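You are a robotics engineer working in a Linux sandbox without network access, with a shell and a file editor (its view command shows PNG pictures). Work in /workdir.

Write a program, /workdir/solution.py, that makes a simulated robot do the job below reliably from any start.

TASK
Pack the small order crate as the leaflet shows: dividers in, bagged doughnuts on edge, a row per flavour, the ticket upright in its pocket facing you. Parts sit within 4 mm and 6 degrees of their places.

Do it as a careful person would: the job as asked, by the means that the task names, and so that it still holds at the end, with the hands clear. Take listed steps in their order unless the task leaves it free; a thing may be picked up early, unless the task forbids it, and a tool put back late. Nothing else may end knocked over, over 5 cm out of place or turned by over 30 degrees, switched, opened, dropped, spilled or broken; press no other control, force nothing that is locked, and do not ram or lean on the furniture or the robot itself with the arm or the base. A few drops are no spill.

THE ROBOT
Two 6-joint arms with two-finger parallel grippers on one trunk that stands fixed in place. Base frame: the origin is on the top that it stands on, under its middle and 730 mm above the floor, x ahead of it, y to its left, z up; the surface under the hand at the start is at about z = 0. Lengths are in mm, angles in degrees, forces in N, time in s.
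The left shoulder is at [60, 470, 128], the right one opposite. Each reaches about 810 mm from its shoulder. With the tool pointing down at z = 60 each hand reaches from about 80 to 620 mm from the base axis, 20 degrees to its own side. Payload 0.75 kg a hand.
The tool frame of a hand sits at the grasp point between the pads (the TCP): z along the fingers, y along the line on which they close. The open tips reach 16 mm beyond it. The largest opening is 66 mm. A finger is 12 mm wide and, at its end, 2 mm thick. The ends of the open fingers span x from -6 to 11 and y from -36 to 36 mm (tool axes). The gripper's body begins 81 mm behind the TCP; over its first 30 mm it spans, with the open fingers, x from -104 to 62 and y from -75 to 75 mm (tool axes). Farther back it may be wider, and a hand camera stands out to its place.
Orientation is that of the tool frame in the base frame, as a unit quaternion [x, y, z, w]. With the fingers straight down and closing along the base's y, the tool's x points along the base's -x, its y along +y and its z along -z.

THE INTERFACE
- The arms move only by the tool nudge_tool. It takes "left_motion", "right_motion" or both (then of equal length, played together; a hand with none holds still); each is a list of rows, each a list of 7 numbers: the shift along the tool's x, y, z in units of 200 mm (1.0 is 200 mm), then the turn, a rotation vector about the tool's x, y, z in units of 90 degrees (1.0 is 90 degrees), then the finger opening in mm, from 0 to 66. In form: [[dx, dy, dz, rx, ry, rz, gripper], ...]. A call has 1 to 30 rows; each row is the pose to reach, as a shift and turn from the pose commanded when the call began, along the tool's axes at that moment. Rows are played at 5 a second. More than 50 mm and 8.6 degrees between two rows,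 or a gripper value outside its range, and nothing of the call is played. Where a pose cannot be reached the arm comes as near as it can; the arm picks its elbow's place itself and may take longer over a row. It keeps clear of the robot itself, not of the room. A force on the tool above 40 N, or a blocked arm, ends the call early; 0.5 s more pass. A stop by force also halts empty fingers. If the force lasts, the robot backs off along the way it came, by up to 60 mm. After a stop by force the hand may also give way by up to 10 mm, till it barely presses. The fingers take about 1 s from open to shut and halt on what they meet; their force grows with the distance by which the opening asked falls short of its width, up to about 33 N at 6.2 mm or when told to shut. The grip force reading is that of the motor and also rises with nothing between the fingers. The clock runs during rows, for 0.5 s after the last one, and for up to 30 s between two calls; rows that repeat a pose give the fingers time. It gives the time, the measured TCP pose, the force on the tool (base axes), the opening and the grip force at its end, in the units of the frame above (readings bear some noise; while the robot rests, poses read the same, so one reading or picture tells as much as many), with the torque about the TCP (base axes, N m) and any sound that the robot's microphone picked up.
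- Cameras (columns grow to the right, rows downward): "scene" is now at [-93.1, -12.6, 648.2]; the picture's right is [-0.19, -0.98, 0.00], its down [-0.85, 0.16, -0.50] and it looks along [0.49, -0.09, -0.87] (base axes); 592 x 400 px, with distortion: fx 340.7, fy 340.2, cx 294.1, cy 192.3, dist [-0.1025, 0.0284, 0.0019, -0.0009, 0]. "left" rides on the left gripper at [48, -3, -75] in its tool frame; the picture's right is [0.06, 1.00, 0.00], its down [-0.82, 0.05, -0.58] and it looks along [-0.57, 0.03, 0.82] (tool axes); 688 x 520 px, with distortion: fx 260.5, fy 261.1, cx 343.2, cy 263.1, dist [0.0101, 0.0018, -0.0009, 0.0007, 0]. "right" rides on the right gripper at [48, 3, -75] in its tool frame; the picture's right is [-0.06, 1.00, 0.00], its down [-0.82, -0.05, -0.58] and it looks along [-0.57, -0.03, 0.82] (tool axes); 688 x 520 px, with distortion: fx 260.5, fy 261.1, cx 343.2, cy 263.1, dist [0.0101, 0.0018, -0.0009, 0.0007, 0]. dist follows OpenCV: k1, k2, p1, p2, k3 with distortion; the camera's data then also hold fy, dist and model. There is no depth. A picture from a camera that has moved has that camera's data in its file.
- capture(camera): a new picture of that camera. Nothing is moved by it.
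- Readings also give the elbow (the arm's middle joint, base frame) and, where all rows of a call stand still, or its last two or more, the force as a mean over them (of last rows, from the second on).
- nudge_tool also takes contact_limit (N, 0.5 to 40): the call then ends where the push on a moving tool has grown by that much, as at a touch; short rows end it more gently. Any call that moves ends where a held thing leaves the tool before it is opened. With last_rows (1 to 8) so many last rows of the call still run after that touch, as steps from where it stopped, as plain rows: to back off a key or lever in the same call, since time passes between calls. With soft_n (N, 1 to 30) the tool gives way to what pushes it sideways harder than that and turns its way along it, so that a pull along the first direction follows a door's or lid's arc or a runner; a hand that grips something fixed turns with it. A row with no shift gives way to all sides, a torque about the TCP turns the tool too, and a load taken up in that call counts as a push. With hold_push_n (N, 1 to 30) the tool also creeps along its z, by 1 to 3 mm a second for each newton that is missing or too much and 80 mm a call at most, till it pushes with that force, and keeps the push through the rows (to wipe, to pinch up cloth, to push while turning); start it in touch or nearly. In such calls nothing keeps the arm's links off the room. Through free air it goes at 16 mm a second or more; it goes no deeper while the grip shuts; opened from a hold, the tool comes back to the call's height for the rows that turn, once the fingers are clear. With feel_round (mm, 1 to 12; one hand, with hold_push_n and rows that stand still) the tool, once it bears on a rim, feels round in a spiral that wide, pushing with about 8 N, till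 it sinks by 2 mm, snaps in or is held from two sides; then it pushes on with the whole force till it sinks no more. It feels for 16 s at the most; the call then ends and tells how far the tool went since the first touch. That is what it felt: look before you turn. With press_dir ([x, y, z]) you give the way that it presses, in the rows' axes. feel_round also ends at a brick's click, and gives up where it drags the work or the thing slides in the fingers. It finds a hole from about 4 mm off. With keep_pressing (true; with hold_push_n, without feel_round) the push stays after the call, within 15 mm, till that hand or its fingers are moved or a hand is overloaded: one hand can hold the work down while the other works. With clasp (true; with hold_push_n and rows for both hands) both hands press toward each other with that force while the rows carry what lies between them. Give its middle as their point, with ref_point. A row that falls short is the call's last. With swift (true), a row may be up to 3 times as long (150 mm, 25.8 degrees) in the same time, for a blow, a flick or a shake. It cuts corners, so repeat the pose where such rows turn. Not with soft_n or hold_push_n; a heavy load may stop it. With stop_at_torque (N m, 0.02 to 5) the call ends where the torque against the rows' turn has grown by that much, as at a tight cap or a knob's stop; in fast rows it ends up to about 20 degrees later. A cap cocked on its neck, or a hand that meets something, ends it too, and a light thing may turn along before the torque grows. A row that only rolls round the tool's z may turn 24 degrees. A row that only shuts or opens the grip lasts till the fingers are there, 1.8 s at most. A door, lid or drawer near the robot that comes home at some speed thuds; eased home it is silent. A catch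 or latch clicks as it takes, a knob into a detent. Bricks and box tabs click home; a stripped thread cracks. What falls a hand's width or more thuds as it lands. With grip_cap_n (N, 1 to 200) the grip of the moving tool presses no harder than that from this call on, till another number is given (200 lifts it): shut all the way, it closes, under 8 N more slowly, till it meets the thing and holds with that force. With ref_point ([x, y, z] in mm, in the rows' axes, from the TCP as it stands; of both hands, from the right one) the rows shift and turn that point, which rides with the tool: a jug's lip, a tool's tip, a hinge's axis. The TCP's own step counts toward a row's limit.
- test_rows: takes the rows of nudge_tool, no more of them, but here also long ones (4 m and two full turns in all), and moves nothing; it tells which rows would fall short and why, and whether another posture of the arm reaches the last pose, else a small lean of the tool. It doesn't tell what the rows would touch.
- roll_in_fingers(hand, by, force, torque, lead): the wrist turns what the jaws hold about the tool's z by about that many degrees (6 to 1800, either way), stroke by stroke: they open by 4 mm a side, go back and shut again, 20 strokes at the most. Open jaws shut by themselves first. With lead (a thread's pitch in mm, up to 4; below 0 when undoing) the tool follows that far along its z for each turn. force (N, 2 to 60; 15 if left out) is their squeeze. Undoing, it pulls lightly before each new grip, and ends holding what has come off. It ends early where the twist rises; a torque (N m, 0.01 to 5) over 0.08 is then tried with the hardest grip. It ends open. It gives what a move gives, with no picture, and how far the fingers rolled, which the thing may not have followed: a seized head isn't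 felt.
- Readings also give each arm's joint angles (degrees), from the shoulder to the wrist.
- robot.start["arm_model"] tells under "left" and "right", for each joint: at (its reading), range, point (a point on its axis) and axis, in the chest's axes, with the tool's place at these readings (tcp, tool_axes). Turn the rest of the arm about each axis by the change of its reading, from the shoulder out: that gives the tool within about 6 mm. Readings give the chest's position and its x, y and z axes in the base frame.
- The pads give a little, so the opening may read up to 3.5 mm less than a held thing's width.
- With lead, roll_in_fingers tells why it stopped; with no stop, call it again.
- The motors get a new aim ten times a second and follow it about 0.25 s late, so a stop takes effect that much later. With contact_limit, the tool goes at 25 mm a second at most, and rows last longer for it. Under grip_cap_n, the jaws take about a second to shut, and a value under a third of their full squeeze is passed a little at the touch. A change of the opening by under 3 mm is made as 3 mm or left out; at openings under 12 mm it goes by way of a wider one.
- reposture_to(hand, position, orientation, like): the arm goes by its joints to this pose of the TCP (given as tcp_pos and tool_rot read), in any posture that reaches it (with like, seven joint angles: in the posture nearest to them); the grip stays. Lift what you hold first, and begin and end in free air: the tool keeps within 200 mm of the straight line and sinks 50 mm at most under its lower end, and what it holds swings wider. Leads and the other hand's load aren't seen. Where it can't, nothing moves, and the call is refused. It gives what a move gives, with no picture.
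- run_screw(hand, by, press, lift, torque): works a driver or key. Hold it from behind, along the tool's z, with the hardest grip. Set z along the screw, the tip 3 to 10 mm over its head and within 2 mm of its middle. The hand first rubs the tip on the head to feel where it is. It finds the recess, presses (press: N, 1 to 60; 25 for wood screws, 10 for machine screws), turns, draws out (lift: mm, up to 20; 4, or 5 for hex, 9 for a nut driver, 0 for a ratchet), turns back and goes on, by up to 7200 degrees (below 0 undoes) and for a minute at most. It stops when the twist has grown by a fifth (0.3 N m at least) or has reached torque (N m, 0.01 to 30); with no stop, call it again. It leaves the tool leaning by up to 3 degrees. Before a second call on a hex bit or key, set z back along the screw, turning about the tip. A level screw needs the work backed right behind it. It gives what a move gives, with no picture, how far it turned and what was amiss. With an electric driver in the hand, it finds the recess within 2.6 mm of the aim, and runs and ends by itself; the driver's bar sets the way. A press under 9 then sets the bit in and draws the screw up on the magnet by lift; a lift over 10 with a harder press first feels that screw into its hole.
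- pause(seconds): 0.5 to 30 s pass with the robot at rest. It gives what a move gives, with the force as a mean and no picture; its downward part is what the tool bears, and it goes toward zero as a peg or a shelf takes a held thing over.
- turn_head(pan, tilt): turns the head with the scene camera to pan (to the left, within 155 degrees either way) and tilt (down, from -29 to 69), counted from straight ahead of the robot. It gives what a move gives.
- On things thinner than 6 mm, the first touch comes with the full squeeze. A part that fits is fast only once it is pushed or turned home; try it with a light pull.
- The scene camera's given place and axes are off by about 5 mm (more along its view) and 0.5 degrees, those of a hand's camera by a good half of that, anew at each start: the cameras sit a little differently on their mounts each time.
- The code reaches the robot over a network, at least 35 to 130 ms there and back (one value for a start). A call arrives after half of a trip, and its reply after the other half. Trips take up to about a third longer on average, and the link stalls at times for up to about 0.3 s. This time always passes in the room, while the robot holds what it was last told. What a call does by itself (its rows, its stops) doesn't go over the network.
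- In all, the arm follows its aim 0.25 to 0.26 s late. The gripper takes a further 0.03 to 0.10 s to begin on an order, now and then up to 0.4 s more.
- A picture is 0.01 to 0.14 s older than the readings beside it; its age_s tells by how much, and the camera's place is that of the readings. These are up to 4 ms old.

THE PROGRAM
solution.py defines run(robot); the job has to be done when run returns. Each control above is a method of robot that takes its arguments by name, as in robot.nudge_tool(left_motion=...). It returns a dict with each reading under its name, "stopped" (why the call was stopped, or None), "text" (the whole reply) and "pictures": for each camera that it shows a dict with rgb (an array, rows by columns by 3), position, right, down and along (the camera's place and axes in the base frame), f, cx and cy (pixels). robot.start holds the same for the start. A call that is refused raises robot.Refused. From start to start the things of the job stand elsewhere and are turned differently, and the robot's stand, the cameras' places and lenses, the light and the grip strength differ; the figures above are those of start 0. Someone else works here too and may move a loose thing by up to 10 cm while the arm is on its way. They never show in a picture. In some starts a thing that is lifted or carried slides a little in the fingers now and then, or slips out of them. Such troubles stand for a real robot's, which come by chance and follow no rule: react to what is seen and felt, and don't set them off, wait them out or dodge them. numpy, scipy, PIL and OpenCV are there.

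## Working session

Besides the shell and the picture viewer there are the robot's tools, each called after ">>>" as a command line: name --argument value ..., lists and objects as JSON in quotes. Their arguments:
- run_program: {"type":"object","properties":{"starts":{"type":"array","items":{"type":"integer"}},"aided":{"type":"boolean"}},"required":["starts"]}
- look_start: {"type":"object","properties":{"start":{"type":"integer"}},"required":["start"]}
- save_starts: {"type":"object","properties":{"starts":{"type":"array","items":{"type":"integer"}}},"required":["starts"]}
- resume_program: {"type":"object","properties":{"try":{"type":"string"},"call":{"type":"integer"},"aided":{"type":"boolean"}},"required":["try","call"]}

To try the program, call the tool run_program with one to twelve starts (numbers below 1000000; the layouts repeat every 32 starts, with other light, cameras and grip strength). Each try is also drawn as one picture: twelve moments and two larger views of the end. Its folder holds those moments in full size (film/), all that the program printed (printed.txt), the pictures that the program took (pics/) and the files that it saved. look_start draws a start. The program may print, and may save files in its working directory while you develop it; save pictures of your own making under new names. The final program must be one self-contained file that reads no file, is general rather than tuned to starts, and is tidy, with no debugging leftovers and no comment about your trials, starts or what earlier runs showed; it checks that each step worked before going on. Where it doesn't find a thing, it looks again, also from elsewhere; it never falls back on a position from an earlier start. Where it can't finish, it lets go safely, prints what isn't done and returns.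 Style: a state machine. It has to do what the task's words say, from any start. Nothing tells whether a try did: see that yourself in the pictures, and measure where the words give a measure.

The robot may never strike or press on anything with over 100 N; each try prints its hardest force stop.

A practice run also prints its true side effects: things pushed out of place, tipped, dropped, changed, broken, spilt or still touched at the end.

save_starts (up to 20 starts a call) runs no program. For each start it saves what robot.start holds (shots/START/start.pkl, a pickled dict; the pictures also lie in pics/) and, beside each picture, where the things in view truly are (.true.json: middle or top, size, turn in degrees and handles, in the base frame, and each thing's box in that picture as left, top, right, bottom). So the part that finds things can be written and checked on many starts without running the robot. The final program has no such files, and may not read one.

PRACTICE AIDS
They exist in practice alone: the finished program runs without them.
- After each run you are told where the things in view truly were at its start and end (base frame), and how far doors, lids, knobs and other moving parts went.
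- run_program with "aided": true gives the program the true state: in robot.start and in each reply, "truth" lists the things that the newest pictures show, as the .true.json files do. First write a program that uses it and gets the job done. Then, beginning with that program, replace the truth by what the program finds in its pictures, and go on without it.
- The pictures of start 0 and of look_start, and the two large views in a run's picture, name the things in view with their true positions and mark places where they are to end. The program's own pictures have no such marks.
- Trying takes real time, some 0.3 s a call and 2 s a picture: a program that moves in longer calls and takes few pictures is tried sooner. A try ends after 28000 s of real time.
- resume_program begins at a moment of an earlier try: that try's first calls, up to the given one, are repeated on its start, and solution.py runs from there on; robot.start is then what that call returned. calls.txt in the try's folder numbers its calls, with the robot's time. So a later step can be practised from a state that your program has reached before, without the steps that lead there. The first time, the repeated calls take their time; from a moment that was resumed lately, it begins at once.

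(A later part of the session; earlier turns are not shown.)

```bash
cd /workdir && cat parts/p3*.py parts/p4*.py
```

```text
# ---------------------------------------------------------------------------- pictures

TABLE_TINT = np.array([-0.205, -0.095])   # log(red / green), log(blue / green) against grey
TABLE_GREEN = 105.0


class Balance:
    """One camera's colour cast and brightness, learnt from the table and the grey things."""
    BIN, REACH = 0.0125, 0.8

    def __init__(self):
        self.counts = self.greens = 0

    def correct(self, rgb):
        pixels = cv2.blur(rgb.astype(np.float32), (4, 4))[::4, ::4].reshape(-1, 3)
        pixels = pixels[(pixels.max(1) > 45) & (pixels.max(1) < 245)]
        tint = np.log((pixels[:, [0, 2]] + 8) / (pixels[:, 1:2] + 8))
        bins = dict(bins=round(2 * self.REACH / self.BIN), range=[(-self.REACH, self.REACH)] * 2)
        self.counts = self.counts + np.histogram2d(*tint.T, **bins)[0]
        self.greens = self.greens + np.histogram2d(*tint.T, weights=pixels[:, 1], **bins)[0]
        counts = cv2.GaussianBlur(self.counts, (0, 0), 1.5) + 1e-6
        offset = np.round(TABLE_TINT / self.BIN).astype(int)
        both = np.sqrt(counts) * np.sqrt(np.roll(counts, -offset, (0, 1)))
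        peak = np.array(np.unravel_index(both.argmax(), both.shape))
        table = tuple(peak + offset)
        green = cv2.GaussianBlur(self.greens, (0, 0), 1.5)[table] / counts[table]
        red, blue = np.exp(-((peak + 0.5) * self.BIN - self.REACH))
        gains = np.array([red, 1, blue]) * TABLE_GREEN / np.clip(green, 50, 160)
        return (rgb * gains).astype(np.float32)


class View:
    """A picture with its camera, and maps that tell how much each pixel looks like a material."""

    def __init__(self, camera, picture, balance):
        self.camera = camera
        axes = np.array([picture["right"], picture["down"], picture["along"]], float).T
        self.stated = frame(picture["position"], Rotation.from_matrix(axes).as_matrix())
        self.pose, self.doubt = self.stated, spread(0, 0, 0, 0, 0, 0)
        self.focal = np.array([picture["f"], picture.get("fy", picture["f"])], float)
        self.centre = np.array([picture["cx"], picture["cy"]], float)
        self.dist = np.array(picture.get("dist", [0] * 5), float)
        self.rgb = cv2.GaussianBlur(balance.correct(picture["rgb"]), (0, 0), 0.7)
        self.size = np.array(self.rgb.shape[1::-1])
        self.maps = {}

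    def pixels(self, points):
        """Where points, given in the camera's axes, show in the picture."""
        depth = np.maximum(points[..., 2], 1)
        x, y = points[..., 0] / depth, points[..., 1] / depth
        k1, k2, p1, p2, k3 = self.dist
        r = np.minimum(x * x + y * y, 4)
        radial = 1 + r * (k1 + r * (k2 + r * k3))
        return np.stack([x * radial + 2 * p1 * x * y + p2 * (r + 2 * x * x),
                         y * radial + p1 * (r + 2 * y * y) + 2 * p2 * x * y], -1) * self.focal + self.centre

    def project(self, points):
        return self.pixels(apply(inv(self.pose), points))

    def ground(self, pixels, height):
        """The points at that height which show at these pixels."""
        matrix = np.array([[self.focal[0], 0, self.centre[0]], [0, self.focal[1], self.centre[1]], [0, 0, 1]])
        flat = cv2.undistortPoints(np.asarray(pixels, float).reshape(-1, 1, 2), matrix, self.dist)[:, 0]
        rays = np.c_[flat, np.ones(len(flat))] @ self.pose[:3, :3].T
        return self.pose[:3, 3] + rays * ((height - self.pose[2, 3]) / np.minimum(rays[:, 2:], -1e-3))

    def sample(self, name, pixels, outside=0.0):
        flat = np.asarray(pixels, np.float32).reshape(-1, 2)
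        flat = np.r_[flat, np.zeros((-len(flat) % 256 + 256, 2), np.float32)].reshape(-1, 256, 2)
        values = cv2.remap(self[name], flat, None, cv2.INTER_LINEAR, borderValue=outside)
        return values.ravel()[:np.size(pixels) // 2].reshape(np.shape(pixels)[:-1])

    @cached_property
    def tints(self):
        red, green, blue = np.moveaxis(np.log(self.rgb + 8), 2, 0)
        return red - green, blue - green, self.rgb.max(2)

    def __getitem__(self, name):
        if name not in self.maps:
            self.maps[name] = np.asarray(MAPS[name](self, *self.tints), np.float32)
        return self.maps[name]


def grown(mask, pixels):
    disc = cv2.getStructuringElement(cv2.MORPH_ELLIPSE, (2 * abs(pixels) + 1,) * 2)
    return (cv2.dilate if pixels > 0 else cv2.erode)(np.asarray(mask, np.uint8), disc)


# Each map is made from the view, log(red / green), log(blue / green) and the brightest channel.
MAPS = {
    "light": lambda v, r, b, top: np.log(v.rgb.mean(2) + 15) * 4,
    "bright": lambda v, r, b, top: top / 60,
    "nothing": lambda v, r, b, top: 0 * top,
    "table": lambda v, r, b, top: ramp(r, -0.05, -0.16) * ramp(b, 0.12, 0.0) * ramp(top, 25, 40),
    "not table": lambda v, r, b, top: 1 - v["table"],
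    "blue": lambda v, r, b, top: ramp(b - r, 0.3, 0.8) * ramp(r, 0, -0.15),
    "warm": lambda v, r, b, top: ramp(r - b, 0.1, 0.7) * ramp(top, 25, 40),
    "bun": lambda v, r, b, top: ramp(b, -0.15, -0.45) * ramp(r, -0.05, 0.05) * ramp(r, 0.42, 0.28) * ramp(top, 45, 70),
    "strawberry": lambda v, r, b, top: ramp(r, 0.5, 1.0) * ramp(b, 0.45, 0.25),
    "chocolate": lambda v, r, b, top: (ramp(r + b / 2, 0.03, 0.22) * ramp(r, 0.8, 0.6) * ramp(b, 0.2, 0.05)
                                       * ramp(top, 135, 105) * ramp(top, 18, 30)),
    "pineapple": lambda v, r, b, top: ramp(b, -0.75, -1.5) * ramp(r, 0.45, 0.3),
    "blueberry": lambda v, r, b, top: ramp(b, 0.2, 0.55) * ramp(r, 0, 0.25),
    "dough": lambda v, r, b, top: v["bun"] * (1 - v["pineapple"]),
    "wood": lambda v, r, b, top: ramp(r, 0.1, 0.28) * ramp(r, 0.8, 0.65) * ramp(b, -0.1, -0.28) * ramp(b, -1.0, -0.8),
    "paper": lambda v, r, b, top: np.log(v.rgb.min(2) + 15) * 3,
    "coloured": lambda v, r, b, top: ramp(np.hypot(r, b), 0.3, 0.5),
    "robot": lambda v, r, b, top: grown(grown((top < 48) & (np.hypot(r, b) < 0.25), -3), 6),
    "hand": lambda v, r, b, top: v["robot"],
    "not crate": lambda v, r, b, top: np.maximum(v["hand"], grown(v["coloured"] > 0.5, 2)),
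}

# ---------------------------------------------------------------------------- fitting shapes to pictures

# Points on edges of a shape, the edges' directions, the directions in which `feature` is higher
# (zero: either way) and the map that tells where they may be hidden.
Edges = namedtuple("Edges", "points along inward feature cover")
Fit = namedtuple("Fit", "pose doubt score share")


def lines(segments, feature, cover="robot", spacing=5.0):
    """Edges from (start, end, inward) triples."""
    start, end, inward = np.moveaxis(np.asarray(segments, float).reshape(-1, 3, 3), 1, 0)
    counts = np.maximum(1, np.round(norm(end - start, axis=1) / spacing)).astype(int)
    which = np.repeat(np.arange(len(counts)), counts)
    share = (np.arange(len(which)) - (np.cumsum(counts) - counts)[which] + 0.5) / counts[which]
    return Edges(start[which] + share[:, None] * (end - start)[which], unit(end - start)[which], inward[which], feature, cover)


def outline(corners, eye, feature, spacing=5.0, cover="robot"):
    """The silhouette of the convex body with these corners."""
    middle = corners.mean(0)
    ahead = unit(middle - eye)
    right = unit(np.cross(ahead, [0.3, 0.9, 0.1]))
    sight = (corners - eye) @ np.array([right, np.cross(ahead, right), ahead]).T
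    hull = cv2.convexHull((1000 * sight[:, :2] / np.maximum(sight[:, 2:], 1)).astype(np.float32), returnPoints=False)
    start = corners[hull[:, 0]]
    end = np.roll(start, 1, 0)
    return lines(np.stack([start, end, unit(middle - (start + end) / 2)], 1), feature, cover, spacing)


def only(edges, keep):
    return Edges(*(part[keep] for part in edges[:3]), *edges[3:])


def placed(shape, pose):
    """A shape in the axes in which its pose is given."""
    axes = pose[:3, :3].T
    return lambda eye: [Edges(apply(pose, edges.points), edges.along @ axes, edges.inward @ axes, *edges[3:])
                        for edges in shape(apply(inv(pose), eye))]


def find_edges(view, edges, pose, reach):
    """Seeks each edge within `reach` pixels across its expected place.

    Gives, for the points in sight, the offsets found, the edges' strengths (0 to 1), how the
    expected places depend on the pose, and those points' edges.
    """
    points = apply(pose, edges.points)
    at = view.pixels(points)
    seen = (points[:, 2] > 15) & (view.sample(edges.cover, at, 1) < 0.5) & (abs(at - view.size / 2) < view.size / 2 - 4).all(1)
    edges, points, at = only(edges, seen), points[seen], at[seen]
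    across = unit(view.pixels(points + edges.along @ pose[:3, :3].T) - at)[:, ::-1] * [-1, 1]
    side = np.sign(((view.pixels(points + edges.inward @ pose[:3, :3].T) - at) * across).sum(1))[:, None]
    steps = np.arange(-reach - 1, reach + 1.1, 0.5)
    comb = at[:, None] + steps[:, None] * across[:, None]
    profile, hidden = view.sample(edges.feature, comb), view.sample(edges.cover, comb, 1) > 0
    slope = profile[:, 4:] - profile[:, :-4]
    slope = np.where(side == 0, abs(slope), slope * side) * ~(hidden[:, 4:] | hidden[:, :-4])
    steps = steps[2:-2]
    best = (np.minimum(slope, 0.7) + 0.1 * slope - 0.25 * abs(steps) / reach).argmax(1).clip(1, len(steps) - 2)
    before, peak, after = (slope[np.arange(len(best)), best + k] for k in (-1, 0, 1))
    offset = steps[best] + 0.5 * np.clip(0.5 * (before - after) / np.minimum(before - 2 * peak + after, -1e-6), -1, 1)
    gain = across * view.focal / points[:, 2:]
    pull = np.c_[gain, -(gain * points[:, :2]).sum(1) / points[:, 2]] @ pose[:3, :3]
    return offset, ramp(peak, 0.1, 0.4), np.c_[pull, np.cross(edges.points, pull) * RAD], edges


def tailored(view, shape, pose):
    """The edges of a shape that show clearly at this pose (in the camera's axes), moved to where they show."""
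    clear = []
    for edges in shape(inv(pose)[:3, 3]):
        offset, strength, slopes, edges = find_edges(view, edges, pose, 8)
        way = slopes[:, :3] / norm(slopes[:, :3], axis=1, keepdims=True) ** 2
        clear.append(only(edges._replace(points=edges.points + offset[:, None] * way), strength > 0.6))
    return lambda eye: clear


def track(sights, shape, pose, guess, weight, reaches):
    """Pulls a pose onto the edges, held to `guess` with `weight`.

    A sight is a view with the matrix that takes the pose into its camera's axes.
    """
    for reach in reaches:
        found = [find_edges(view, edges, seen @ pose, reach)[:3] for view, seen in sights for edges in shape(inv(seen @ pose)[:3, 3])]
        offset, strength, slopes = (np.concatenate(part) for part in zip(*found))
        drift, step = between(guess, pose), np.zeros(6)
        for _ in range(4):
            miss = offset - slopes @ step
            trust = strength / (1 + (miss / (0.3 * reach)) ** 2) ** 2 / (1 + 0.6 * reach) ** 2
            known = slopes.T @ (slopes * trust[:, None]) + weight
            step = np.linalg.solve(known, slopes.T @ (trust * offset) - weight @ drift)
        pose = pose @ moved(step)
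    match = strength * np.exp(-(miss / (0.5 * reach)) ** 2)
    score = (match - 0.25).sum() - 0.5 * (drift + step) @ weight @ (drift + step)
    return Fit(pose, inv(known), score, match.sum() / max(len(match), 10))


def fit(view, shape, guess, doubt, rough=None, rounds=2):
    """The best pose, in the camera's axes, of a shape that is expected at `guess` with `doubt`.

    A shape is a function from the eye's place, in the shape's axes, to a list of Edges.
    Rounds of random starts are drawn in turn from the doubt and from near the best pose so far;
    then that pose is slid along its length, which only its ends tell.
    """
    sights, weight, random = [(view, np.eye(4))], inv(doubt), np.random.default_rng(0)
    slopes = np.concatenate([find_edges(view, edges, guess, 2)[2] for edges in shape(inv(guess)[:3, 3])])
    blur = np.sqrt(((slopes @ doubt) * slopes).sum() / max(len(slopes), 1))
    reaches = [reach for reach in (24, 14, 8, 5, 3) if reach <= max(2 * blur, 5)]
    fine = (7, 5, 3, 2, 2) if blur > 3 else (3, 2, 2)
    best = track(sights, shape, guess, guess, weight, (*reaches[:-2], *fine))

    def best_of(poses):
        return max([best] + [track(sights, shape, pose, guess, weight, fine) for pose in poses], key=lambda f: f.score)

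    for k in range(rounds):
        centre, scale = (best.pose, 0.3) if k % 3 else (guess, 1)
        starts = [track(sights, rough or shape, centre @ moved(change), guess, weight, reaches)
                  for change in random.multivariate_normal(np.zeros(6), doubt * scale, 10)]
        best = best_of(start.pose for start in sorted(starts, key=lambda start: -start.score)[:3])
    slides = np.linspace(-2.5, 2.5, 10 * (rounds > 0)) * np.sqrt(doubt[0, 0])
    return best_of(best.pose @ shift(x=slide) for slide in slides)


def locate(view, shape, guess, doubt, rough=None, rounds=2):
    """Like `fit`, but with both poses in the base frame and the camera's own doubt added."""
    guess = inv(view.pose) @ guess
    lever = carry(inv(guess))
    found = fit(view, shape, guess, doubt + lever @ view.doubt @ lever.T, rough, rounds)
    return found._replace(pose=view.pose @ found.pose)


def on_table(sigma, sigma_yaw, sigma_height=0.5):
    """The doubt, in level axes, about a thing whose tilt is known."""
    return spread(sigma, sigma, sigma_height, 0.3, 0.3, sigma_yaw)


# ---------------------------------------------------------------------------- the things' shapes

# The crate's origin is on the table under its middle; x runs along it, y toward the pocket.
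CRATE = np.array([125.0, 96.5, 69.0])     # half length, half width, height
WALL, SLOT_X = 3.0, 41.5


def crate_walls():
    """Each wall's outward normal, its direction, its distance from the middle and its half length."""
    return [(sign * np.eye(3)[k], np.eye(3)[1 - k], CRATE[k], CRATE[1 - k]) for k in (0, 1) for sign in (-1, 1)]


def box(half_x, half_y, low, high):
    return np.array(list(product((-half_x, half_x), (-half_y, half_y), (low, high))), float)


CRATE_PIECES = [box(*CRATE[:2], 0, WALL), *(box(*(abs(way) * half + abs(out) * WALL / 2)[:2], 0, CRATE[2]) + out * (far - WALL / 2)
                                            for out, way, far, half in crate_walls()), box(40, 3, 40, 73) + 100 * Y]


def crate_edges():
    """The rim, the feet of the walls, and the windows and ribs with the normals of their faces."""
    top, rim, feet, detail, faces = Z * CRATE[2], [], [], [], []
    for out, way, far, half in crate_walls():
        rim.append((out * far - way * half + top, out * far + way * half + top, -out))
        rim.append((out * (far - WALL) - way * (half - WALL) + top, out * (far - WALL) + way * (half - WALL) + top, out))
        feet.append((out * far - way * half, out * far + way * half, Z))
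        count, pitch, width = (10, 16.05, 12.07) if out[0] else (14, 15.54, 11.66)
        for column, row, face in product((np.arange(count) - (count - 1) / 2) * pitch, range(3), (out, -out)):
            if out[0] or abs(abs(column) - SLOT_X) > 14:
                sill = out * far + (face - out) * WALL / 2 + way * column + Z * (17 + 15.38 * row)
                side, up = way * width / 2, Z * 11.4
                detail += [(sill - side, sill + side, -face), (sill - side + up, sill + side + up, 0 * Z)]
                detail += [(sill + k * side + up / 2, sill + k * side + up, 0 * Z) for k in (-1, 1)]
                faces += [(face, face), (face, face), (face, -way), (face, way)]
    for x, sign, k in product((-SLOT_X, SLOT_X), (-1, 1), (-1, 1)):
        back, front = sign * (CRATE[1] - WALL), sign * (CRATE[1] - WALL - 7)
        for half, inward in ((6.1, -k * X), (3.9, k * X)):
            detail.append(((x + k * half, back, CRATE[2]), (x + k * half, front, CRATE[2]), inward))
            faces.append((Z, Z))
        for low, (half, face) in product(range(10, 60, 10), ((6.1, -k * X), (2.4, k * X))):
            detail.append(((x + k * half, front, low), (x + k * half, front, low + 10), 0 * Z))
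            faces.append((-sign * Y, face))
    return (lines(rim, "light", "not crate"), lines(feet, "not table", "not crate", 8),
            lines(detail, "light", "not crate", 99), np.array(faces))


CRATE_RIM, CRATE_FEET, CRATE_DETAIL, CRATE_FACES = crate_edges()


def crate_outline(eye):
    points = CRATE_FEET.points
    facing = ((abs(points[:, :2]) > CRATE[:2] - 0.1) & (eye[:2] * np.sign(points[:, :2]) > CRATE[:2] + 10)).any(1)
    return [CRATE_RIM, only(CRATE_FEET, facing)]


def crate_shape(eye):
    points = CRATE_DETAIL.points
    sight = unit(eye - points)
    facing = (np.einsum("nij,nj->ni", CRATE_FACES, sight) > [0.2, 0.02]).all(1)
    at_rim = points[:, :2] + sight[:, :2] * ((CRATE[2] - points[:, 2:]) / np.maximum(sight[:, 2:], 0.01))
    inside = (abs(points[:, :2]) < CRATE[:2] - 1).all(1)
    return crate_outline(eye) + [only(CRATE_DETAIL, facing & (~inside | (abs(at_rim) < CRATE[:2] - WALL).all(1)))]


# The tip, the inner and the outer edge of a finger as its camera sees them; y counts from the pad.
FINGER = np.array([[(10.3, -0.1, 16.55), (4.9, -0.05, 16.85), -Y],
                   [(-3.0, 0.42, 11.6), (-24.44, 6.44, -46.8), -Y],
                   [(9.44, 3.2, 13.24), (18.61, 24.07, -33.41), Y]])


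def finger_shape(opening):
    finger = FINGER + np.array([1, 1, 0])[:, None] * Y * opening / 2
    edges = lines(np.r_[finger, finger * [1, -1, 1]], "bright", "nothing", 2.0)
    return lambda eye: [edges]


# A part's origin is its middle; x runs along it, y through its faces and z up.
FLAVOURS = ("strawberry", "chocolate", "pineapple", "blueberry")
DOUGHNUT = box(36, 20.5, -36, 36)
DOUGHNUT_PIECES = [box(36, 20.5, -22, 22), box(36, 11, -36, 36)]    # the bag narrows toward its top and its foot
BUN = np.array([(radius * np.cos(angle), side * y, radius * np.sin(angle))
                for radius, y in ((34.0, 4), (31.5, 11), (25, 16), (15, 18.5)) for side in (-1, 1)
                for angle in np.arange(0, 360, 10) * RAD])
BAND_HALF_WIDTH = 10.5
BAND_WING = np.array([(0, 20.0, 20.0), (0, 19.0, 25.0), (0, 16.5, 30.7), (0, 12.0, 35.0)])
BAND_FOLD = np.r_[BAND_WING, BAND_WING[::-1] * [1, -1, 1]]
BAND_NORMALS = unit(np.cross(X, BAND_FOLD[:-1] - BAND_FOLD[1:]))
# Points of the surface with their normals.
BAND_SKIN = np.array([(point + x * X, normal) for x in (-6, 0, 6) for point, normal in zip((BAND_FOLD[1:] + BAND_FOLD[:-1]) / 2, BAND_NORMALS)])
BUN_SKIN = np.array([(point, unit(point * [1, 3, 1])) for point in BUN[::4] if abs(point[0]) > BAND_HALF_WIDTH + 4 or point[2] < 12])


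def doughnut_shape(flavour):
    """The bun's silhouette and the edges of the band that is folded over its top."""
    fold, normals, wing = BAND_FOLD, BAND_NORMALS, X * BAND_HALF_WIDTH
    sides = np.array([[(a + k * wing, b + k * wing, -k * X) for k in (-1, 1)] for a, b in zip(fold, fold[1:])])
    folds = np.array([(point - wing, point + wing, inward) for point, inward in zip(fold[1:], -normals[1:] - normals[:-1])])

    def shape(eye):
        facing = (unit(eye - fold[1:]) * normals).sum(1) > 0.05
        bun = outline(BUN, eye, "warm", 3.5)
        bare = (abs(bun.points[:, 0]) > BAND_HALF_WIDTH + 7) | (bun.points[:, 2] < -10)
        band = np.r_[sides[facing].reshape(-1, 3, 3), folds[facing[:-1] != facing[1:]]]
        return [only(bun, bare), lines(band, flavour, spacing=2.5)]
    return shape


DIVIDER, DIVIDER_HOLDER, DIVIDER_PITCH = box(92.5, 2, -38, 38), box(60, 38, -46, -20), 40.0
TICKET, TICKET_BLOCK = box(35, 1, -31, 31), box(39, 20, -39, -15)
TRAY = box(86, 95, 4, 16)


def corners(body, eye, feature, count):
    """A box's edges along y, for an eye that is near and looks along its x: all that then fix its x and z."""
    middle, across = body.mean(0), Y * body[:, 1].max() / 2
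    rims, creases = [], []
    for corner in body[body[:, 1] > 0] * (1, 0, 1) if 3 * abs(eye[1]) < norm(eye) < 320 else []:
        facing = (unit(eye - corner) * np.sign(corner - middle) > 0.05).sum()
        rims += [(corner - across, corner + across, unit(middle - corner))] * int(facing == 1)
        creases += [(corner - across, corner + across, 0 * Z)] * int(facing == 2)
    return [lines(group, name, "nothing", 2 * across[1] / count) for group, name in ((rims, feature), (creases, "light"))]


def divider_shape(eye):
    side = Y * np.sign(eye[1])
    crease = [(2 * side + (-90, 0, 38), 2 * side + (90, 0, 38), -side)] if abs(eye[1]) > 8 else []
    return [outline(DIVIDER, eye, "blue", 3), lines(crease, "light"), *corners(DIVIDER, eye, "blue", 8)]


def divider_pair_shape(eye):
    return [edges for side in (-1, 1) for edges in placed(divider_shape, shift(y=side * DIVIDER_PITCH / 2))(eye)]


def divided(crate, dividers):
    """A shape of the crate with the tops of dividers at these poses, which show even when it is full."""
    def shape(eye):
        cards = [edges for pose in dividers for edges in placed(divider_shape, pose)(eye)[:2]]
        return crate(eye) + [only(edges, edges.points[:, 2] > CRATE[2] + 9)._replace(cover="hand") for edges in cards]
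    return shape


def ticket_shape(eye):
    return [outline(TICKET, eye, "paper", 2), *corners(TICKET, eye, "paper", 8)]


def ticket_in_block_shape(eye):
    block = outline(TICKET_BLOCK, eye, "wood", 3)
    crossing = block.points + (eye - block.points) * (block.points[:, 1:2] / (block.points[:, 1:2] - eye[1] + 1e-9))
    hidden = (block.points[:, 1] * eye[1] < 0) & (abs(eye[1]) > 1) & (abs(crossing) < TICKET[-1] + 2).all(1)
    return [*(only(edges, edges.points[:, 2] > -13) for edges in ticket_shape(eye)),
            only(block, ~hidden), corners(TICKET_BLOCK, eye, "wood", 10)[1]]


def held_card_shape(body, feature):
    """A card as the camera of the hand that holds it sees it: a strip, of which mainly the ends tell."""
    return lambda eye: [outline(body, eye, feature, 16), corners(body, eye, feature, 10)[0]]


def tray_shape(eye):
    return [outline(TRAY, eye, "not table", 5, "not crate")]
```

```bash
cd /workdir && cat parts/p5*.py
```

```text
# ---------------------------------------------------------------------------- finding things on the table

CELL = 5.0
GRID = np.stack(np.meshgrid(np.arange(-200, 850, CELL), np.arange(-1000, 800, CELL), [0.0], indexing="ij"), -1)[:, :, 0]


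def upright(pose, height):
    return levelled(pose, shift(z=height))


def filled(size, corners):
    return cv2.fillConvexPoly(np.zeros(size, np.uint8), cv2.convexHull(np.round(corners).astype(np.int32)), 1) > 0


def gap(a, b):
    """The distance along the table between two poses."""
    return norm(a[:2, 3] - b[:2, 3])


def covers(body, pose, other):
    """Whether the middle of `other` lies over a box-shaped body."""
    return bool((abs(apply(inv(pose), other[:3, 3])) < body.max(0))[:2].all())


def distinct(fits, apart):
    """The fits from the best down, without those that lie near a better one."""
    kept = []
    for found in sorted(fits, key=lambda f: -f.score):
        if all(gap(found.pose, other.pose) > apart for other in kept):
            kept.append(found)
    return kept


def blobs(view, name, height, least, most=np.inf):
    """The middles of the patches of a material whose areas (mm², at that height) lie in a range."""
    _, _, stats, centres = cv2.connectedComponentsWithStats((view[name] > 0.5).astype(np.uint8))
    if len(centres) < 2:
        return []
    middles = view.ground(centres[1:], height)
    areas = stats[1:, cv2.CC_STAT_AREA] * (apply(inv(view.pose), middles)[:, 2] / view.focal[0]) ** 2
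    keep = (areas > least) & (areas < most) & (middles > GRID[0, 0] - Z).all(1) & (middles[:, :2] < GRID[-1, -1, :2]).all(1)
    return list(middles[keep][np.argsort(-areas[keep])])


def rectangles(view, half_x, half_y, height, count):
    """Poses at which a rectangle of this size best covers something that lies clear on the table."""
    taken = view.sample("not table", view.project(GRID[::2, ::2] + Z * height), 0.5)
    cells = np.stack(np.meshgrid(*[np.arange(-20, 21) * 2 * CELL] * 2, [0.0], indexing="ij"), -1)[:, :, 0]
    yaws, scores = np.arange(0, 180, 10), []
    for yaw in yaws:
        beyond = (abs(apply(turn(2, -yaw), cells)[..., :2]) - (half_x, half_y)).max(-1)
        inside, around = beyond < 0, (beyond > 8) & (beyond < 35)
        scores.append(cv2.filter2D(taken, -1, 2 * inside / inside.sum() - around / around.sum()))
    scores, poses = np.array(scores), []
    for _ in range(count):
        k, i, j = np.unravel_index(scores.argmax(), scores.shape)
        poses.append(standing(*GRID[2 * i, 2 * j], yaws[k]))
        scores[abs(wrap(yaws - yaws[k], 180)) < 35, max(i - 5, 0):i + 6, max(j - 5, 0):j + 6] = 0
    return poses


def find_crate(view):
    fits = [locate(view, crate_outline, seed, on_table(12, 5)) for seed in rectangles(view, 130, 102, 45, 8)]
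    best = max(fits, key=lambda f: f.score)
    return upright(best.pose, 0) if best.score > 25 else None


def shown(view, name, pose, centre, half):
    """How much of a box-shaped spot of a thing shows as that material."""
    spots = np.array(list(product(np.linspace(-1, 1, 4), repeat=3))) * half + centre
    return view.sample(name, view.project(apply(pose, spots))).mean()


def recognise(view, look, guess, doubt, rounds):
    """A fit of a thing of known height and tilt, scored from 0 to 1 by its edges and its colours together."""
    level = carry(frame(axes=guess[:3, :3]))
    found = locate(view, look.shape, guess, level.T @ doubt @ level, rounds=rounds)
    return found._replace(pose=levelled(found.pose, guess), score=found.share * look.likeness(view, found.pose))


def search(view, look, seeds, doubt, least, apart):
    """The fits, best first, that score over `least`."""
    fits = [found for found in distinct([recognise(view, look, seed, doubt, 0) for seed in seeds], apart) if found.score > least / 3]
    fits += [recognise(view, look, found.pose, doubt, 2) for found in fits[:5]]
    return [found for found in distinct(fits, apart) if found.score > least]


def seeds_at(middles, height, step):
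    return [standing(x, y, height, yaw) for x, y, _ in middles for yaw in range(0, 180, step)]


def tray_likeness(view, pose):
    around = sorted(shown(view, "table", pose, 115 * way, 70 * abs(way[[1, 0, 2]]) + 5 * abs(way)) for way in (X, -X, Y, -Y))
    return (1 - shown(view, "table", pose, 10 * Z, (75, 85, 0))) * ramp(around[1], 0.05, 0.3)


def resemblance(views, flavour, poses):
    """How well doughnuts at these poses, however they lie, would explain the colours in the views."""
    shares = []
    for name, skin in (("dough", BUN_SKIN), (flavour, BAND_SKIN)):
        matches, weights = 0.4, 1.0
        for view in views:
            seen = (inv(view.pose) @ poses).swapaxes(-1, -2)
            points = skin[:, 0] @ seen[..., :3, :3] + seen[..., 3:, :3]
            pixels = view.pixels(points)
            facing = ramp((unit(points) * (skin[:, 1] @ seen[..., :3, :3])).sum(-1), -0.2, -0.6) * (1 - view.sample("robot", pixels, 1))
            matches, weights = matches + (facing * view.sample(name, pixels)).sum(-1), weights + facing.sum(-1)
        shares.append(matches / weights)
    return np.sqrt(np.prod(shares, 0))


def doughnut_likeness(flavour):
    def likeness(view, pose):
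        if pose[2, 2] < 0.9:
            return resemblance([view], flavour, pose)
        shoulders = sorted(shown(view, "bun", pose, (x, 0, 18), (4, 7, 0)) for x in (-22, 22))
        return np.sqrt(shown(view, flavour, pose, 34 * Z, (7, 7, 0)) * np.dot(shoulders, (0.3, 0.7)))
    return likeness


def divider_offsets(count):
    return DIVIDER_PITCH * (np.arange(count) - (count - 1) / 2)


def divider_likeness(count):
    return lambda view, pose: min(shown(view, "blue", pose, (0, offset, 15), (80, 0, 18)) for offset in divider_offsets(count))


def ticket_likeness(view, pose):
    return np.prod([1 - shown(view, name, pose, 24 * Z, (25, 0, 4)) for name in ("coloured", "table")])


def ticket_in_block_likeness(view, pose):
    side = np.sign(apply(inv(pose), view.pose[:3, 3])[1])
    no_divider = ramp(shown(view, "blue", pose, 10 * Z, (50, 30, 20)), 0.04, 0.01)
    return np.sqrt(ticket_likeness(view, pose) * no_divider * shown(view, "wood", pose, (0, 14 * side, -17), (34, 3, 0)))


Look = namedtuple("Look", "shape likeness")
LOOKS = {"tray": Look(tray_shape, tray_likeness),
         "divider": Look(divider_shape, divider_likeness(1)),
         "divider pair": Look(divider_pair_shape, divider_likeness(2)),
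         "ticket": Look(ticket_shape, ticket_likeness),
         "ticket in block": Look(ticket_in_block_shape, ticket_in_block_likeness),
         **{flavour: Look(doughnut_shape(flavour), doughnut_likeness(flavour)) for flavour in FLAVOURS}}


def find_trays(view, crate):
    seeds = [seed for seed in rectangles(view, 86, 95, 10, 20) if 170 < gap(seed, crate) < 450]
    return search(view, LOOKS["tray"], seeds, on_table(14, 6), 0.35, 160)


def find_doughnuts(view, flavour):
    middles = blobs(view, flavour, 68, 90, 3000)[:14] + blobs(view, flavour, 50, 300, 3000)[:8]
    return search(view, LOOKS[flavour], seeds_at(middles, 37, 30), on_table(11, 15, 2), 0.25, 35)


def mark_strays(view, known):
    """Makes a map of what looks like a bun but is none of the doughnuts at these poses."""
    view.maps["stray"] = view["bun"].copy()
    for pose in known:
        if apply(inv(view.pose), pose[:3, 3])[2] > 80:
            view.maps["stray"][filled(view.rgb.shape[:2], view.project(apply(pose, 1.15 * BUN)))] = 0


STABLE_LIES = [turn(axis, angle) for axis, angle in ((0, 0), (0, 180), (0, 90), (0, -90), (1, 90), (1, -90))]
LIES = np.array([turn(2, yaw) @ turn(axis, angle) @ turn(2, roll) for yaw in range(0, 360, 30) for axis, angle, roll in (
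    (0, 0, 0), (0, 180, 0), *product((0, 1), (45, 90, 135), (0,)), (0, 90, 45), (0, 90, -45))])


def find_fallen(views, flavour, near, known):
    """The best fit of a doughnut that lies anyhow, and at any height, about a point that all the views show."""
    aside = np.arange(-90, 91, 9)
    spots = np.array(list(product(near[0] + aside, near[1] + aside, range(20, 130, 9))))
    spots = spots[norm(spots[:, None] - np.array([pose[:3, 3] for pose in [shift(z=-99), *known]]), axis=2).min(1) > 36]
    cover = 1
    for view in views:
        mark_strays(view, known)
        view.maps["cover"] = cv2.GaussianBlur(view["stray"] + 0.5 * (view["bun"] + view[flavour]), (0, 0), 12)
        cover = cover * (0.05 + view.sample("cover", view.project(spots)))
    seeds = np.array([frame(spot) @ LIES for spot in spots[np.argsort(-cover)[:80]]]).reshape(-1, 4, 4)
    seeds = seeds[np.argsort(-resemblance(views, flavour, seeds))]
    firsts = np.sort(np.unique(seeds[:, :3, :3].round(2), axis=0, return_index=True)[1])
    sights, shape, fits = [(view, inv(view.pose)) for view in views], LOOKS[flavour].shape, []
    for seed in seeds[firsts[:40]]:
        found = track(sights, shape, seed, seed, inv(spread(10, 10, 10, 18, 18, 18)), (14, 10, 8, 5, 5, 3, 3))
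        if all(norm(found.pose[:3, 3] - pose[:3, 3]) > 30 for pose in known):
            fits.append(found._replace(score=found.share * resemblance(views, flavour, found.pose)))
    return max(fits, key=lambda f: f.score, default=Fit(None, None, 0, 0))


def settled(pose):
    """The pose of a doughnut, made level if it nearly rests on one of its flat sides."""
    lie = max(STABLE_LIES, key=lambda lie: lie[2, :3] @ pose[2, :3])
    if lie[2, :3] @ pose[2, :3] < np.cos(9 * RAD):
        return pose
    lowest = -apply(lie, DOUGHNUT)[:, 2].min()
    return levelled(pose, shift(z=max(pose[2, 3], lowest)) @ lie)


def find_dividers(view, count):
    """The fits of a group of one or two dividers that stand side by side."""
    seeds = seeds_at(blobs(view, "blue", 55, 100)[:5], 46, 15)
    return search(view, LOOKS["divider pair" if count == 2 else "divider"], seeds, on_table(22, 10), 0.15, 60)


def find_tickets(view):
    seeds = seeds_at(blobs(view, "wood", 12, 500, 9000)[:10], 39, 30)
    return search(view, LOOKS["ticket in block"], seeds, on_table(15, 15), 0.3, 50)
```

```bash
cd /workdir && cat parts/p6*.py
```

```text
# ---------------------------------------------------------------------------- the room

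TALLEST, LOW = 280, 10


def cells_of(points):
    return np.clip(np.round((points[..., :2] - GRID[0, 0, :2]) / CELL).astype(int), 0, np.array(GRID.shape[:2]) - 1)


def footprint(body, pose):
    return filled(GRID.shape[:2], cells_of(apply(pose, body))[:, ::-1])


def column(x, y, radius, height):
    """A body and its pose."""
    ring = radius * np.array([(np.cos(angle), np.sin(angle), 0) for angle in np.arange(0, 360, 30) * RAD])
    return np.r_[ring, ring + Z * height], shift(x, y)


ROBOT_FEET = [column(0, 0, 58, 15), column(0, 0, 30, 700),
              *(column(x, y, *size) for x, y, _ in SHOULDERS.values() for size in ((115, 25), (80, 175)))]


def clutter_of(views, bodies):
    """How high anything but these bodies can stand on each cell, going by its outline in the views.

    Only cells that were seen bare get 0. Wide things are taken to lean back, as leaflets do, and
    walls to stand just beyond the table, except behind the robot.
    """
    heights = np.full(GRID.shape[:2], TALLEST)
    for view in views:
        known = view["table"] > 0.5
        if view.camera == "scene":
            known |= grown(grown(view["robot"], -9), 9) > 0
            for corners in (apply(inv(view.pose) @ pose, body) for body, pose in bodies + ROBOT_FEET):
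                if corners[:, 2].min() > 30:
                    known |= grown(filled(known.shape, view.pixels(corners)), 5) > 0
        view.maps["known"] = grown(known, -2).astype(np.float32)
        for height in range(0, TALLEST, LOW):
            unsure = heights > height
            clear = view.sample("known" if height else "table", view.project(GRID[unsure] + Z * height)) > 0.5
            heights[unsure] = np.where(clear, height, heights[unsure])
    rows, columns = np.nonzero(grown(grown(heights == 0, -3), 3))
    table, room = np.zeros((2, *heights.shape), bool)
    table[rows.min() + 3:rows.max() - 2, columns.min() + 3:columns.max() - 2] = True
    room[:rows.max() + 5, max(columns.min() - 4, 0):columns.max() + 5] = True
    taken = grown(grown((heights > LOW) & table, -1), 1) > 0
    rank = np.arange(len(heights))[:, None]
    depth = (rank - np.maximum.accumulate(rank * ~taken, 0)) * CELL
    limit = np.where(grown(grown(taken, -10), 14), 30 + 1.5 * depth, 130) * taken
    bridged = cv2.morphologyEx(np.minimum(heights, np.maximum(limit, LOW)).astype(np.float32), cv2.MORPH_CLOSE, np.ones((1, 55)))
    return np.where(room, bridged * grown(grown(heights > 0, -1), 1), 1000)


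class Room:
    """Tells how far balls, given as rows of x, y, z and radius, are from everything that stands about."""

    def __init__(self, clutter, bodies):
        heights = clutter.copy()
        for body, pose in bodies + ROBOT_FEET:
            heights = np.maximum(heights, footprint(body, pose) * apply(pose, body)[:, 2].max())
        self.heights = np.ceil(heights / LOW) * LOW
        self.levels = np.unique(self.heights)
        self.distances = np.stack([signed_distance(self.heights >= level) for level in self.levels], -1)

    def clearance(self, balls):
        aside, above = self.distances[tuple(cells_of(balls).T)], balls[:, 2:3] - self.levels
        distances = np.where((aside > 0) & (above > 0), np.hypot(aside, above), np.maximum(aside, above))
        return (distances.min(1) - balls[:, 3]).min()


def signed_distance(mask):
    outside, inside = (cv2.distanceTransform(part.astype(np.uint8), cv2.DIST_L2, 5) for part in (~mask, mask))
    return np.clip(np.where(mask, 0.5 - inside, outside - 0.5), -400, 400) * CELL


def finger_balls(opening):
    return np.array([(PINCH[0], side * (opening / 2 + radius), z, radius) for side in (-1, 1) for z, radius in ((13, 2), (0, 4.5), (-15, 8), (-30, 11))])


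GRIPPER_BALLS = np.array([*((x, y, -98, 19) for x in (-13, 16) for y in (-56, -20, 20, 56)),
                          (-85, 0, -102, 22), (-50, 0, -115, 22), (45, 0, -92, 18),
                          *((0, side * y, z, radius) for side in (-1, 1) for y, z, radius in ((48, -68, 16), (40, -42, 11))),
                          (0, 0, -145, 36), (0, 0, -200, 38)], float)


def balls_of(side, joints, load):
    """The arm as balls; `load` holds more of them, in the tool's axes."""
    shoulder, elbow, wrist, tool = links(side, joints)
    corner = apply(shoulder, Z * UPPER_ARM[2])
    limbs = [(shoulder[:3, 3] + corner) / 2, corner, *np.linspace(elbow[:3, 3], wrist[:3, 3], 6)[:-1]]
    hand = np.r_[GRIPPER_BALLS, load]
    return np.r_[np.c_[limbs, np.full(len(limbs), 32)], np.c_[apply(tool, hand[:, :3]), hand[:, 3]]]


# ---------------------------------------------------------------------------- the job's parts and their places

PINCH = np.array([5.0, 0, 13])      # where the pads press, in the tool's axes
TIPS = np.array([7.6, 0, 16.5])     # between the ends of the fingers
SCOOP_ROLL = 20
SAME, HALF_TURN = np.eye(4), turn(2, 180)
CARRYING_HEIGHT = 103.0             # of a carried part's foot
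POCKET_FAR = -90                    # the crate's yaw when its pocket is on the far side
NO_LOAD = np.zeros((0, 4))

# A hold is a pose of the tool in a part's axes; a `square` one is exact enough for packing. `state` is the state that
# takes it, `held` the tool's pose once it has, and `rest` the way in which the part then stands when it is put down.
Hold = namedtuple("Hold", "tool square cost state held rest")
Kind = namedtuple("Kind", "name body pieces loose_look packed_look held_shape holds turns width opening force")


class Place:
    """Where a part belongs, in the crate's axes, the height at which it enters, and how far aside it shows best."""

    def __init__(self, name, kind, pose, mouth, aside=SAME):
        self.name, self.kind, self.pose, self.mouth, self.aside = name, kind, pose, mouth, aside


def holds_at(pinch, leans, tilts=(0,), turns=(SAME, HALF_TURN), spins=(SAME,)):
    holds = []
    for side, spin, tilt, lean in product(turns, spins, tilts, leans):
        tool = side @ shift(*pinch) @ spin @ turn(0, tilt) @ turn(1, -lean) @ DOWN @ frame(-PINCH)
        holds.append(Hold(tool, tilt == 0, (lean / 35) ** 2 * (1 if lean > 0 else 2) + (tilt / 15) ** 2, "grasp", tool, SAME))
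    return holds


def fallen_holds():
    """Holds on a doughnut that lies anyhow; each quarter turn that it still lacks when put down adds to the cost.

    The fingers cannot span one that lies flat. It is scooped, best across its narrow edges: one
    fingertip starts over its far half, the other low in front of it.
    """
    face = turn(0, -90) @ shift(z=DOUGHNUT[-1, 1])
    scoop = face @ shift(0, 16, 7) @ turn(0, SCOOP_ROLL) @ shift(y=-33) @ DOWN
    holds = []
    for angle in (0, 90, -90, 180):
        ways = holds_at((0, 0, 14), range(-45, 46, 15), (0, -12, 12))
        ways += [Hold(side @ scoop @ spin @ frame(-TIPS), False, 3 + 6 * (abs(angle) == 90), "scoop", side @ DOWN @ spin @ shift(x=-TIPS[0]), SAME)
                 for side, spin in product((SAME, HALF_TURN), repeat=2)]
        rest = turn(1, angle)
        holds += [Hold(rest.T @ way.tool, False, way.cost + abs(angle) / 15, way.state, rest.T @ way.held, rest) for way in ways]
    for side, spin, lean in product((SAME, HALF_TURN), range(0, 360, 90), (0, 25)):
        tool = side @ face @ shift(z=7) @ turn(2, spin) @ turn(1, -lean) @ DOWN @ frame(-TIPS)
        holds.append(Hold(tool, False, 3 + lean / 25, "drag", tool, SAME))
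    return holds


DOUGHNUT_HOLDS = holds_at((0, 0, 18), (0, 10, 20, 30, -12, -24), (0, -10, 10, -20, 20))
FALLEN_HOLDS = fallen_holds()
CRATE_HOLDS = [*holds_at((0, -95, 45), (0, 15, -15), turns=(SAME,), spins=(SAME, HALF_TURN)),
               *(hold._replace(cost=hold.cost + 3) for hold in holds_at((123.5, 0, 45), (0, 15, -15), spins=(turn(2, 90), turn(2, -90))))]
KINDS = {kind.name: kind for kind in (
    Kind("crate", box(125, 100, 0, 73), CRATE_PIECES, None, None, None, CRATE_HOLDS, (SAME,), 3, 22, 200),
    Kind("divider", DIVIDER, [DIVIDER], LOOKS["divider"], LOOKS["divider"], held_card_shape(DIVIDER, "blue"),
         holds_at((-42, 0, 24), (0, 10, 20, 30)), (SAME, HALF_TURN), 4, 22, 200),
    Kind("ticket", TICKET, [TICKET], LOOKS["ticket in block"], LOOKS["ticket"], held_card_shape(TICKET, "paper"),
         holds_at((-8, 0, 19), range(0, 60, 5)), (SAME,), 2, 22, 200),
    *(Kind(name, DOUGHNUT, DOUGHNUT_PIECES, LOOKS[name], LOOKS[name], LOOKS[name].shape,
           DOUGHNUT_HOLDS, (SAME, HALF_TURN), 41, 56, 4) for name in FLAVOURS))}

# The leaflet's steps in order, each with its places in the crate's axes.
STEPS = [[Place(f"the {name} divider", KINDS["divider"], standing(x, 0, 41.3, 90), 69, shift(x=x / 2))
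          for name, x in (("left", -SLOT_X), ("right", SLOT_X))],
         *([Place(f"the {name} {flavour} doughnut", KINDS[flavour], standing(x, y, 39.3, 0), 79)
            for name, y in (("near", -57), ("middle", 0), ("far", 57))] for flavour, x in zip(FLAVOURS, (-83, 0, 83))),
         [Place("the ticket", KINDS["ticket"], standing(0, 98.6, 79, 0), 73, shift(y=16))]]
PLACES = [place for step in STEPS for place in step]


class Part:
    """A loose thing on the table."""

    def __init__(self, kind, pose):
        self.kind, self.pose = kind, pose

    @property
    def fallen(self):
        return self.pose[2, 2] < 0.999

    @property
    def foot(self):
        return min(apply(self.pose, piece)[:, 2].min() for piece in self.kind.pieces)


def load_of(kind, tool):
    """A part as balls in the tool's axes, where `tool` is the tool's pose in the part's."""
    low, high = kind.body.min(0), kind.body.max(0)
    radius = (high[2] - low[2]) / 2
    spans = [np.linspace(-half, half, int(half / radius) + 1 + (half > 0)) for half in np.maximum(high[:2] - 0.9 * radius, 0)]
    centres = apply(inv(tool), list(product(*spans, [low[2] + radius])))
    return np.c_[centres, np.full(len(centres), radius)]


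def rise_of(kind, pose):
    """How far a part must go up to be carried over the others."""
    return max(CARRYING_HEIGHT - pose[2, 3] - kind.body[:, 2].min() + 30 * (kind.name == "crate"), 45)


# ---------------------------------------------------------------------------- planning

# `goal` is where the part is put; without a `place`, that is a stop on the table.
Plan = namedtuple("Plan", "cost side part hold goal place")
NO_PLAN = Plan(np.inf, None, None, None, None, None)
RELAY_COST, HOPELESS = 3.0, 40.0


def cheapest(plans):
    return min(plans, key=lambda plan: plan.cost, default=NO_PLAN)


class Planner:
    """Weighs the ways to move a part by how near they come to things and to the joints' ends.

    `failures` lists the arm, the tool's pose and the added cost of each hold that has failed.
    """

    def __init__(self, calibration, room, failures):
        self.calibration, self.room, self.failures = calibration, room, failures

    def strain(self, side, joints, load=NO_LOAD):
        slack = np.minimum(joints - JOINT_LOW, JOINT_HIGH - joints)
        if slack.min() < 0:
            return np.inf
        clearance = self.room.clearance(balls_of(side, joints + self.calibration.part(side, Calibration.ZEROS), load))
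        return 2 * (ramp(slack, 14, 0) ** 2).sum() + (max(15 - clearance, 0) / 7) ** 2

    def strain_at(self, side, tool, load=NO_LOAD):
        return self.strain(side, self.calibration.joints(side, tool), load)

    def above(self, side, tool, rise, load=NO_LOAD):
        """The cost and the pose of the tool that much higher, tipped along the arm if that is easier."""
        high, best = shift(z=rise) @ tool, (np.inf, None)
        across = unit(np.cross(high[:3, 3] - SHOULDERS[side], Z))
        for tip in (0, 10, -10, 20, -20, 30):
            if best[0] > (tip / 20) ** 2:
                tipped = high @ moved(np.r_[0, 0, 0, tip * across @ high[:3, :3]])
                best = min(best, ((tip / 20) ** 2 + self.strain_at(side, tipped, load), tipped), key=lambda pair: pair[0])
        return best

    def on_table(self, side, kind, pose, grip):
        """The cost of taking a part up, or putting it down, outside the crate."""
        tool = pose @ grip
        cost = self.strain_at(side, tool)
        if cost > HOPELESS or not within_limits(self.calibration.joints(side, shift(z=50) @ tool)):
            return np.inf
        return cost + self.above(side, tool, rise_of(kind, pose), load_of(kind, grip))[0]

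    def in_crate(self, side, kind, pose, hold):
        tool = pose @ hold.tool
        cost = self.strain_at(side, shift(z=rise_of(kind, pose)) @ tool, load_of(kind, hold.tool))
        return cost if cost > HOPELESS else cost + self.strain_at(side, tool)

    def taking(self, side, part, hold):
        """A plan with no goal yet."""
        tool = part.pose @ hold.tool
        cost = hold.cost + sum(added for other, failed, added in self.failures
                               if other == side and (abs(tool - failed) < (0.14, 0.14, 0.14, 15)).all())
        if part.fallen:
            fingers = finger_balls({"grasp": 46, "scoop": 66, "drag": 20}[hold.state])
            fingers[:, :3] = np.maximum(apply(tool, fingers[:, :3]), (-np.inf, -np.inf, part.foot + 16))
            steepness = tilt_of(-tool[:3, 2])
            cost += (steepness / 40) ** 2 + (max(3 - self.room.clearance(fingers), 0) / 2) ** 2 if steepness < 55 else np.inf
        return Plan(cost + self.on_table(side, part.kind, part.pose, hold.tool) if cost < HOPELESS else np.inf, side, part, hold, None, None)

    def takings(self, part, holds):
        plans = (self.taking(side, part, hold) for side, hold in product(SIDES, holds))
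        return [plan for plan in plans if plan.cost < HOPELESS]

    def square_takings(self, part):
        return self.takings(part, [hold for hold in part.kind.holds if hold.square])

    def packing(self, takings, place, crate):
        """The best of these takings carried on into a place."""
        goals = [crate @ place.pose @ side for side in place.kind.turns]
        return cheapest(plan._replace(cost=plan.cost + self.in_crate(plan.side, place.kind, goal, plan.hold), goal=goal, place=place)
                        for plan in takings for goal in goals)

    def setting_down(self, plan, pose):
        return cheapest(plan._replace(cost=plan.cost + self.on_table(plan.side, plan.part.kind, goal, plan.hold.held), goal=goal)
                        for goal in (pose @ side @ plan.hold.rest for side in plan.part.kind.turns))

    def relay(self, takings, place, crate):
        """The best of these takings carried on to where an arm can take the part to its place."""
        firsts = [plan for side in SIDES for plan in sorted((plan for plan in takings if plan.side == side), key=lambda plan: plan.cost)[:2]]
        space = signed_distance(self.room.heights > 0)[::6, ::6].ravel()
        spots, plans = GRID[::6, ::6].reshape(-1, 3), []
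        for first, second in product(firsts, SIDES):
            stretch = sum(((norm((spots - SHOULDERS[side])[:, :2], axis=1) - 380) / 150) ** 4 for side in (first.side, second))
            rank = np.where(space > 50, stretch + 3 * ramp(space, 90, 50), np.inf)
            for k, yaw in product(np.argsort(rank)[:4], (0, 45, 90, 135)):
                stop = Part(place.kind, standing(*spots[k, :2], 36, yaw))
                plan = self.setting_down(first, stop.pose) if rank[k] < np.inf else NO_PLAN
                if plan.cost < cheapest(plans).cost:
                    onward = self.packing([way for way in self.square_takings(stop) if way.side == second], place, crate)
                    plans.append(plan._replace(cost=plan.cost + onward.cost + ramp(space[k], 90, 50)))
        return cheapest(plans)

    def next_move(self, parts, places, crate):
        """The easiest move of the best pairing of parts and places."""
        takings = [self.square_takings(part) for part in parts]
        plans = [[self.packing(ways, place, crate) for place in places] for ways in takings]
        costs = np.array([[min(plan.cost, HOPELESS, 2 * RELAY_COST + cheapest(ways).cost) for plan in row]
                          for ways, row in zip(takings, plans)])
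        i, j = min(zip(*linear_sum_assignment(costs)), key=lambda pair: plans[pair[0]][pair[1]].cost)
        if plans[i][j].cost > RELAY_COST and places[j].kind.name in FLAVOURS:
            relay = self.relay(self.takings(parts[i], DOUGHNUT_HOLDS), places[j], crate)
            if relay.cost + RELAY_COST < plans[i][j].cost:
                return relay
        return plans[i][j]

    def dragging(self, part, takings):
        """The best way to slide a flat doughnut to where it can be scooped."""
        first = cheapest(takings)
        space = signed_distance(self.room.heights > part.foot + LOW + 2)
        rim = apply(part.pose, [(33 * x, 0, 33 * z) for x, z in product((-1, -0.5, 0, 0.5, 1), repeat=2)])
        least = min(space[tuple(cells_of(rim).T)].min() - 2, 4)
        bare = GRID[self.room.heights == 0]
        scoops, plans = [hold for hold in FALLEN_HOLDS if hold.state == "scoop"], []
        for angle in range(0, 360 * (first.cost < HOPELESS), 30):
            for length in range(20, 150, 20):
                step = turn(2, angle) @ shift(x=length) @ turn(2, -angle)
                goal = step @ part.pose
                off_table = ((goal[:3, 3] < bare.min(0) + 60) | (goal[:3, 3] > bare.max(0) - 60))[:2].any()
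                if off_table or space[tuple(cells_of(apply(step, rim)).T)].min() < least:
                    break
                onward = cheapest(self.takings(Part(part.kind, goal), scoops)).cost
                cost = first.cost + length / 60 + self.strain_at(first.side, goal @ first.hold.tool) + onward
                plans.append(first._replace(cost=cost, goal=goal))
        return cheapest(plans)

    def righting(self, part, place, crate):
        """The best next move toward standing a fallen doughnut up."""
        takings = self.takings(part, FALLEN_HOLDS)
        lifts = [plan for plan in takings if plan.hold.state != "drag"]
        drag = self.dragging(part, [plan for plan in takings if plan.hold.state == "drag"])
        return drag if drag.cost < cheapest(lifts).cost else self.relay(lifts, place, crate)

    def turning(self, crate, tickets):
        """The best way to put the crate on a bare spot with its pocket on the far side."""
        hidden = footprint(crate.kind.body, crate.pose) | footprint(crate.kind.body, shift(x=35) @ crate.pose)
        bare = self.room.heights <= LOW * grown(hidden, 3)
        spots = {}
        for yaw in (POCKET_FAR, POCKET_FAR - 7, POCKET_FAR + 7):
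            outline_cells = footprint(crate.kind.body, standing(*GRID[30, 30], yaw))[:61, :61].astype(np.uint8)
            space = cv2.erode(signed_distance(~bare), outline_cells)[::2, ::2]
            rank = 7 * ramp(space, 25, 0) ** 2 + (norm(GRID[::2, ::2] - (250, -40, 0), axis=-1) / 150) ** 2 + abs(yaw - POCKET_FAR) / 10
            spots.update({(*spot, yaw): cost for spot, cost in zip(GRID[::2, ::2][rank < 7], rank[rank < 7])})
        takings, plans = self.square_takings(crate), []
        ticket_ways = [way for ticket in tickets for way in self.square_takings(ticket)]
        for spot in sorted(spots, key=spots.get)[:45:3]:
            pose = standing(*spot)
            plan = cheapest(self.setting_down(way, pose) for way in takings)
            onward = min(self.packing(ticket_ways, PLACES[-1], pose).cost, 10)
            plans.append(plan._replace(cost=plan.cost + onward + spots[spot]))
        return cheapest(plans)

    def route(self, side, start, end, load=NO_LOAD):
        """The postures through which to go from one to another."""
        def detours(joints):
            lifted = self.calibration.joints(side, shift(z=60) @ self.calibration.tool(side, joints))
            tucked = [np.array([joints[0], *middle, joints[5]]) for middle in ((-10, 90, 0, 100), (12, 68, 0, 100))]
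            return [[], [lifted]] + [[posture] for posture in tucked] + [[lifted, tucked[0]]]

        def cost(postures):
            stages = [np.linspace(a, b, int(abs(b - a).max() / 5) + 2)[1:] for a, b in zip([start] + postures, postures)]
            return sum(0.02 + self.strain(side, joints, load) for joints in np.concatenate(stages)[:-1])

        best = (cost([end]), [end])
        for first, last in product(detours(start), detours(end)):
            if best[0] > 1 + 0.004 * abs(end - start).max():
                best = min(best, (cost(first + last[::-1] + [end]), first + last[::-1] + [end]), key=lambda pair: pair[0])
        return best[1]
```

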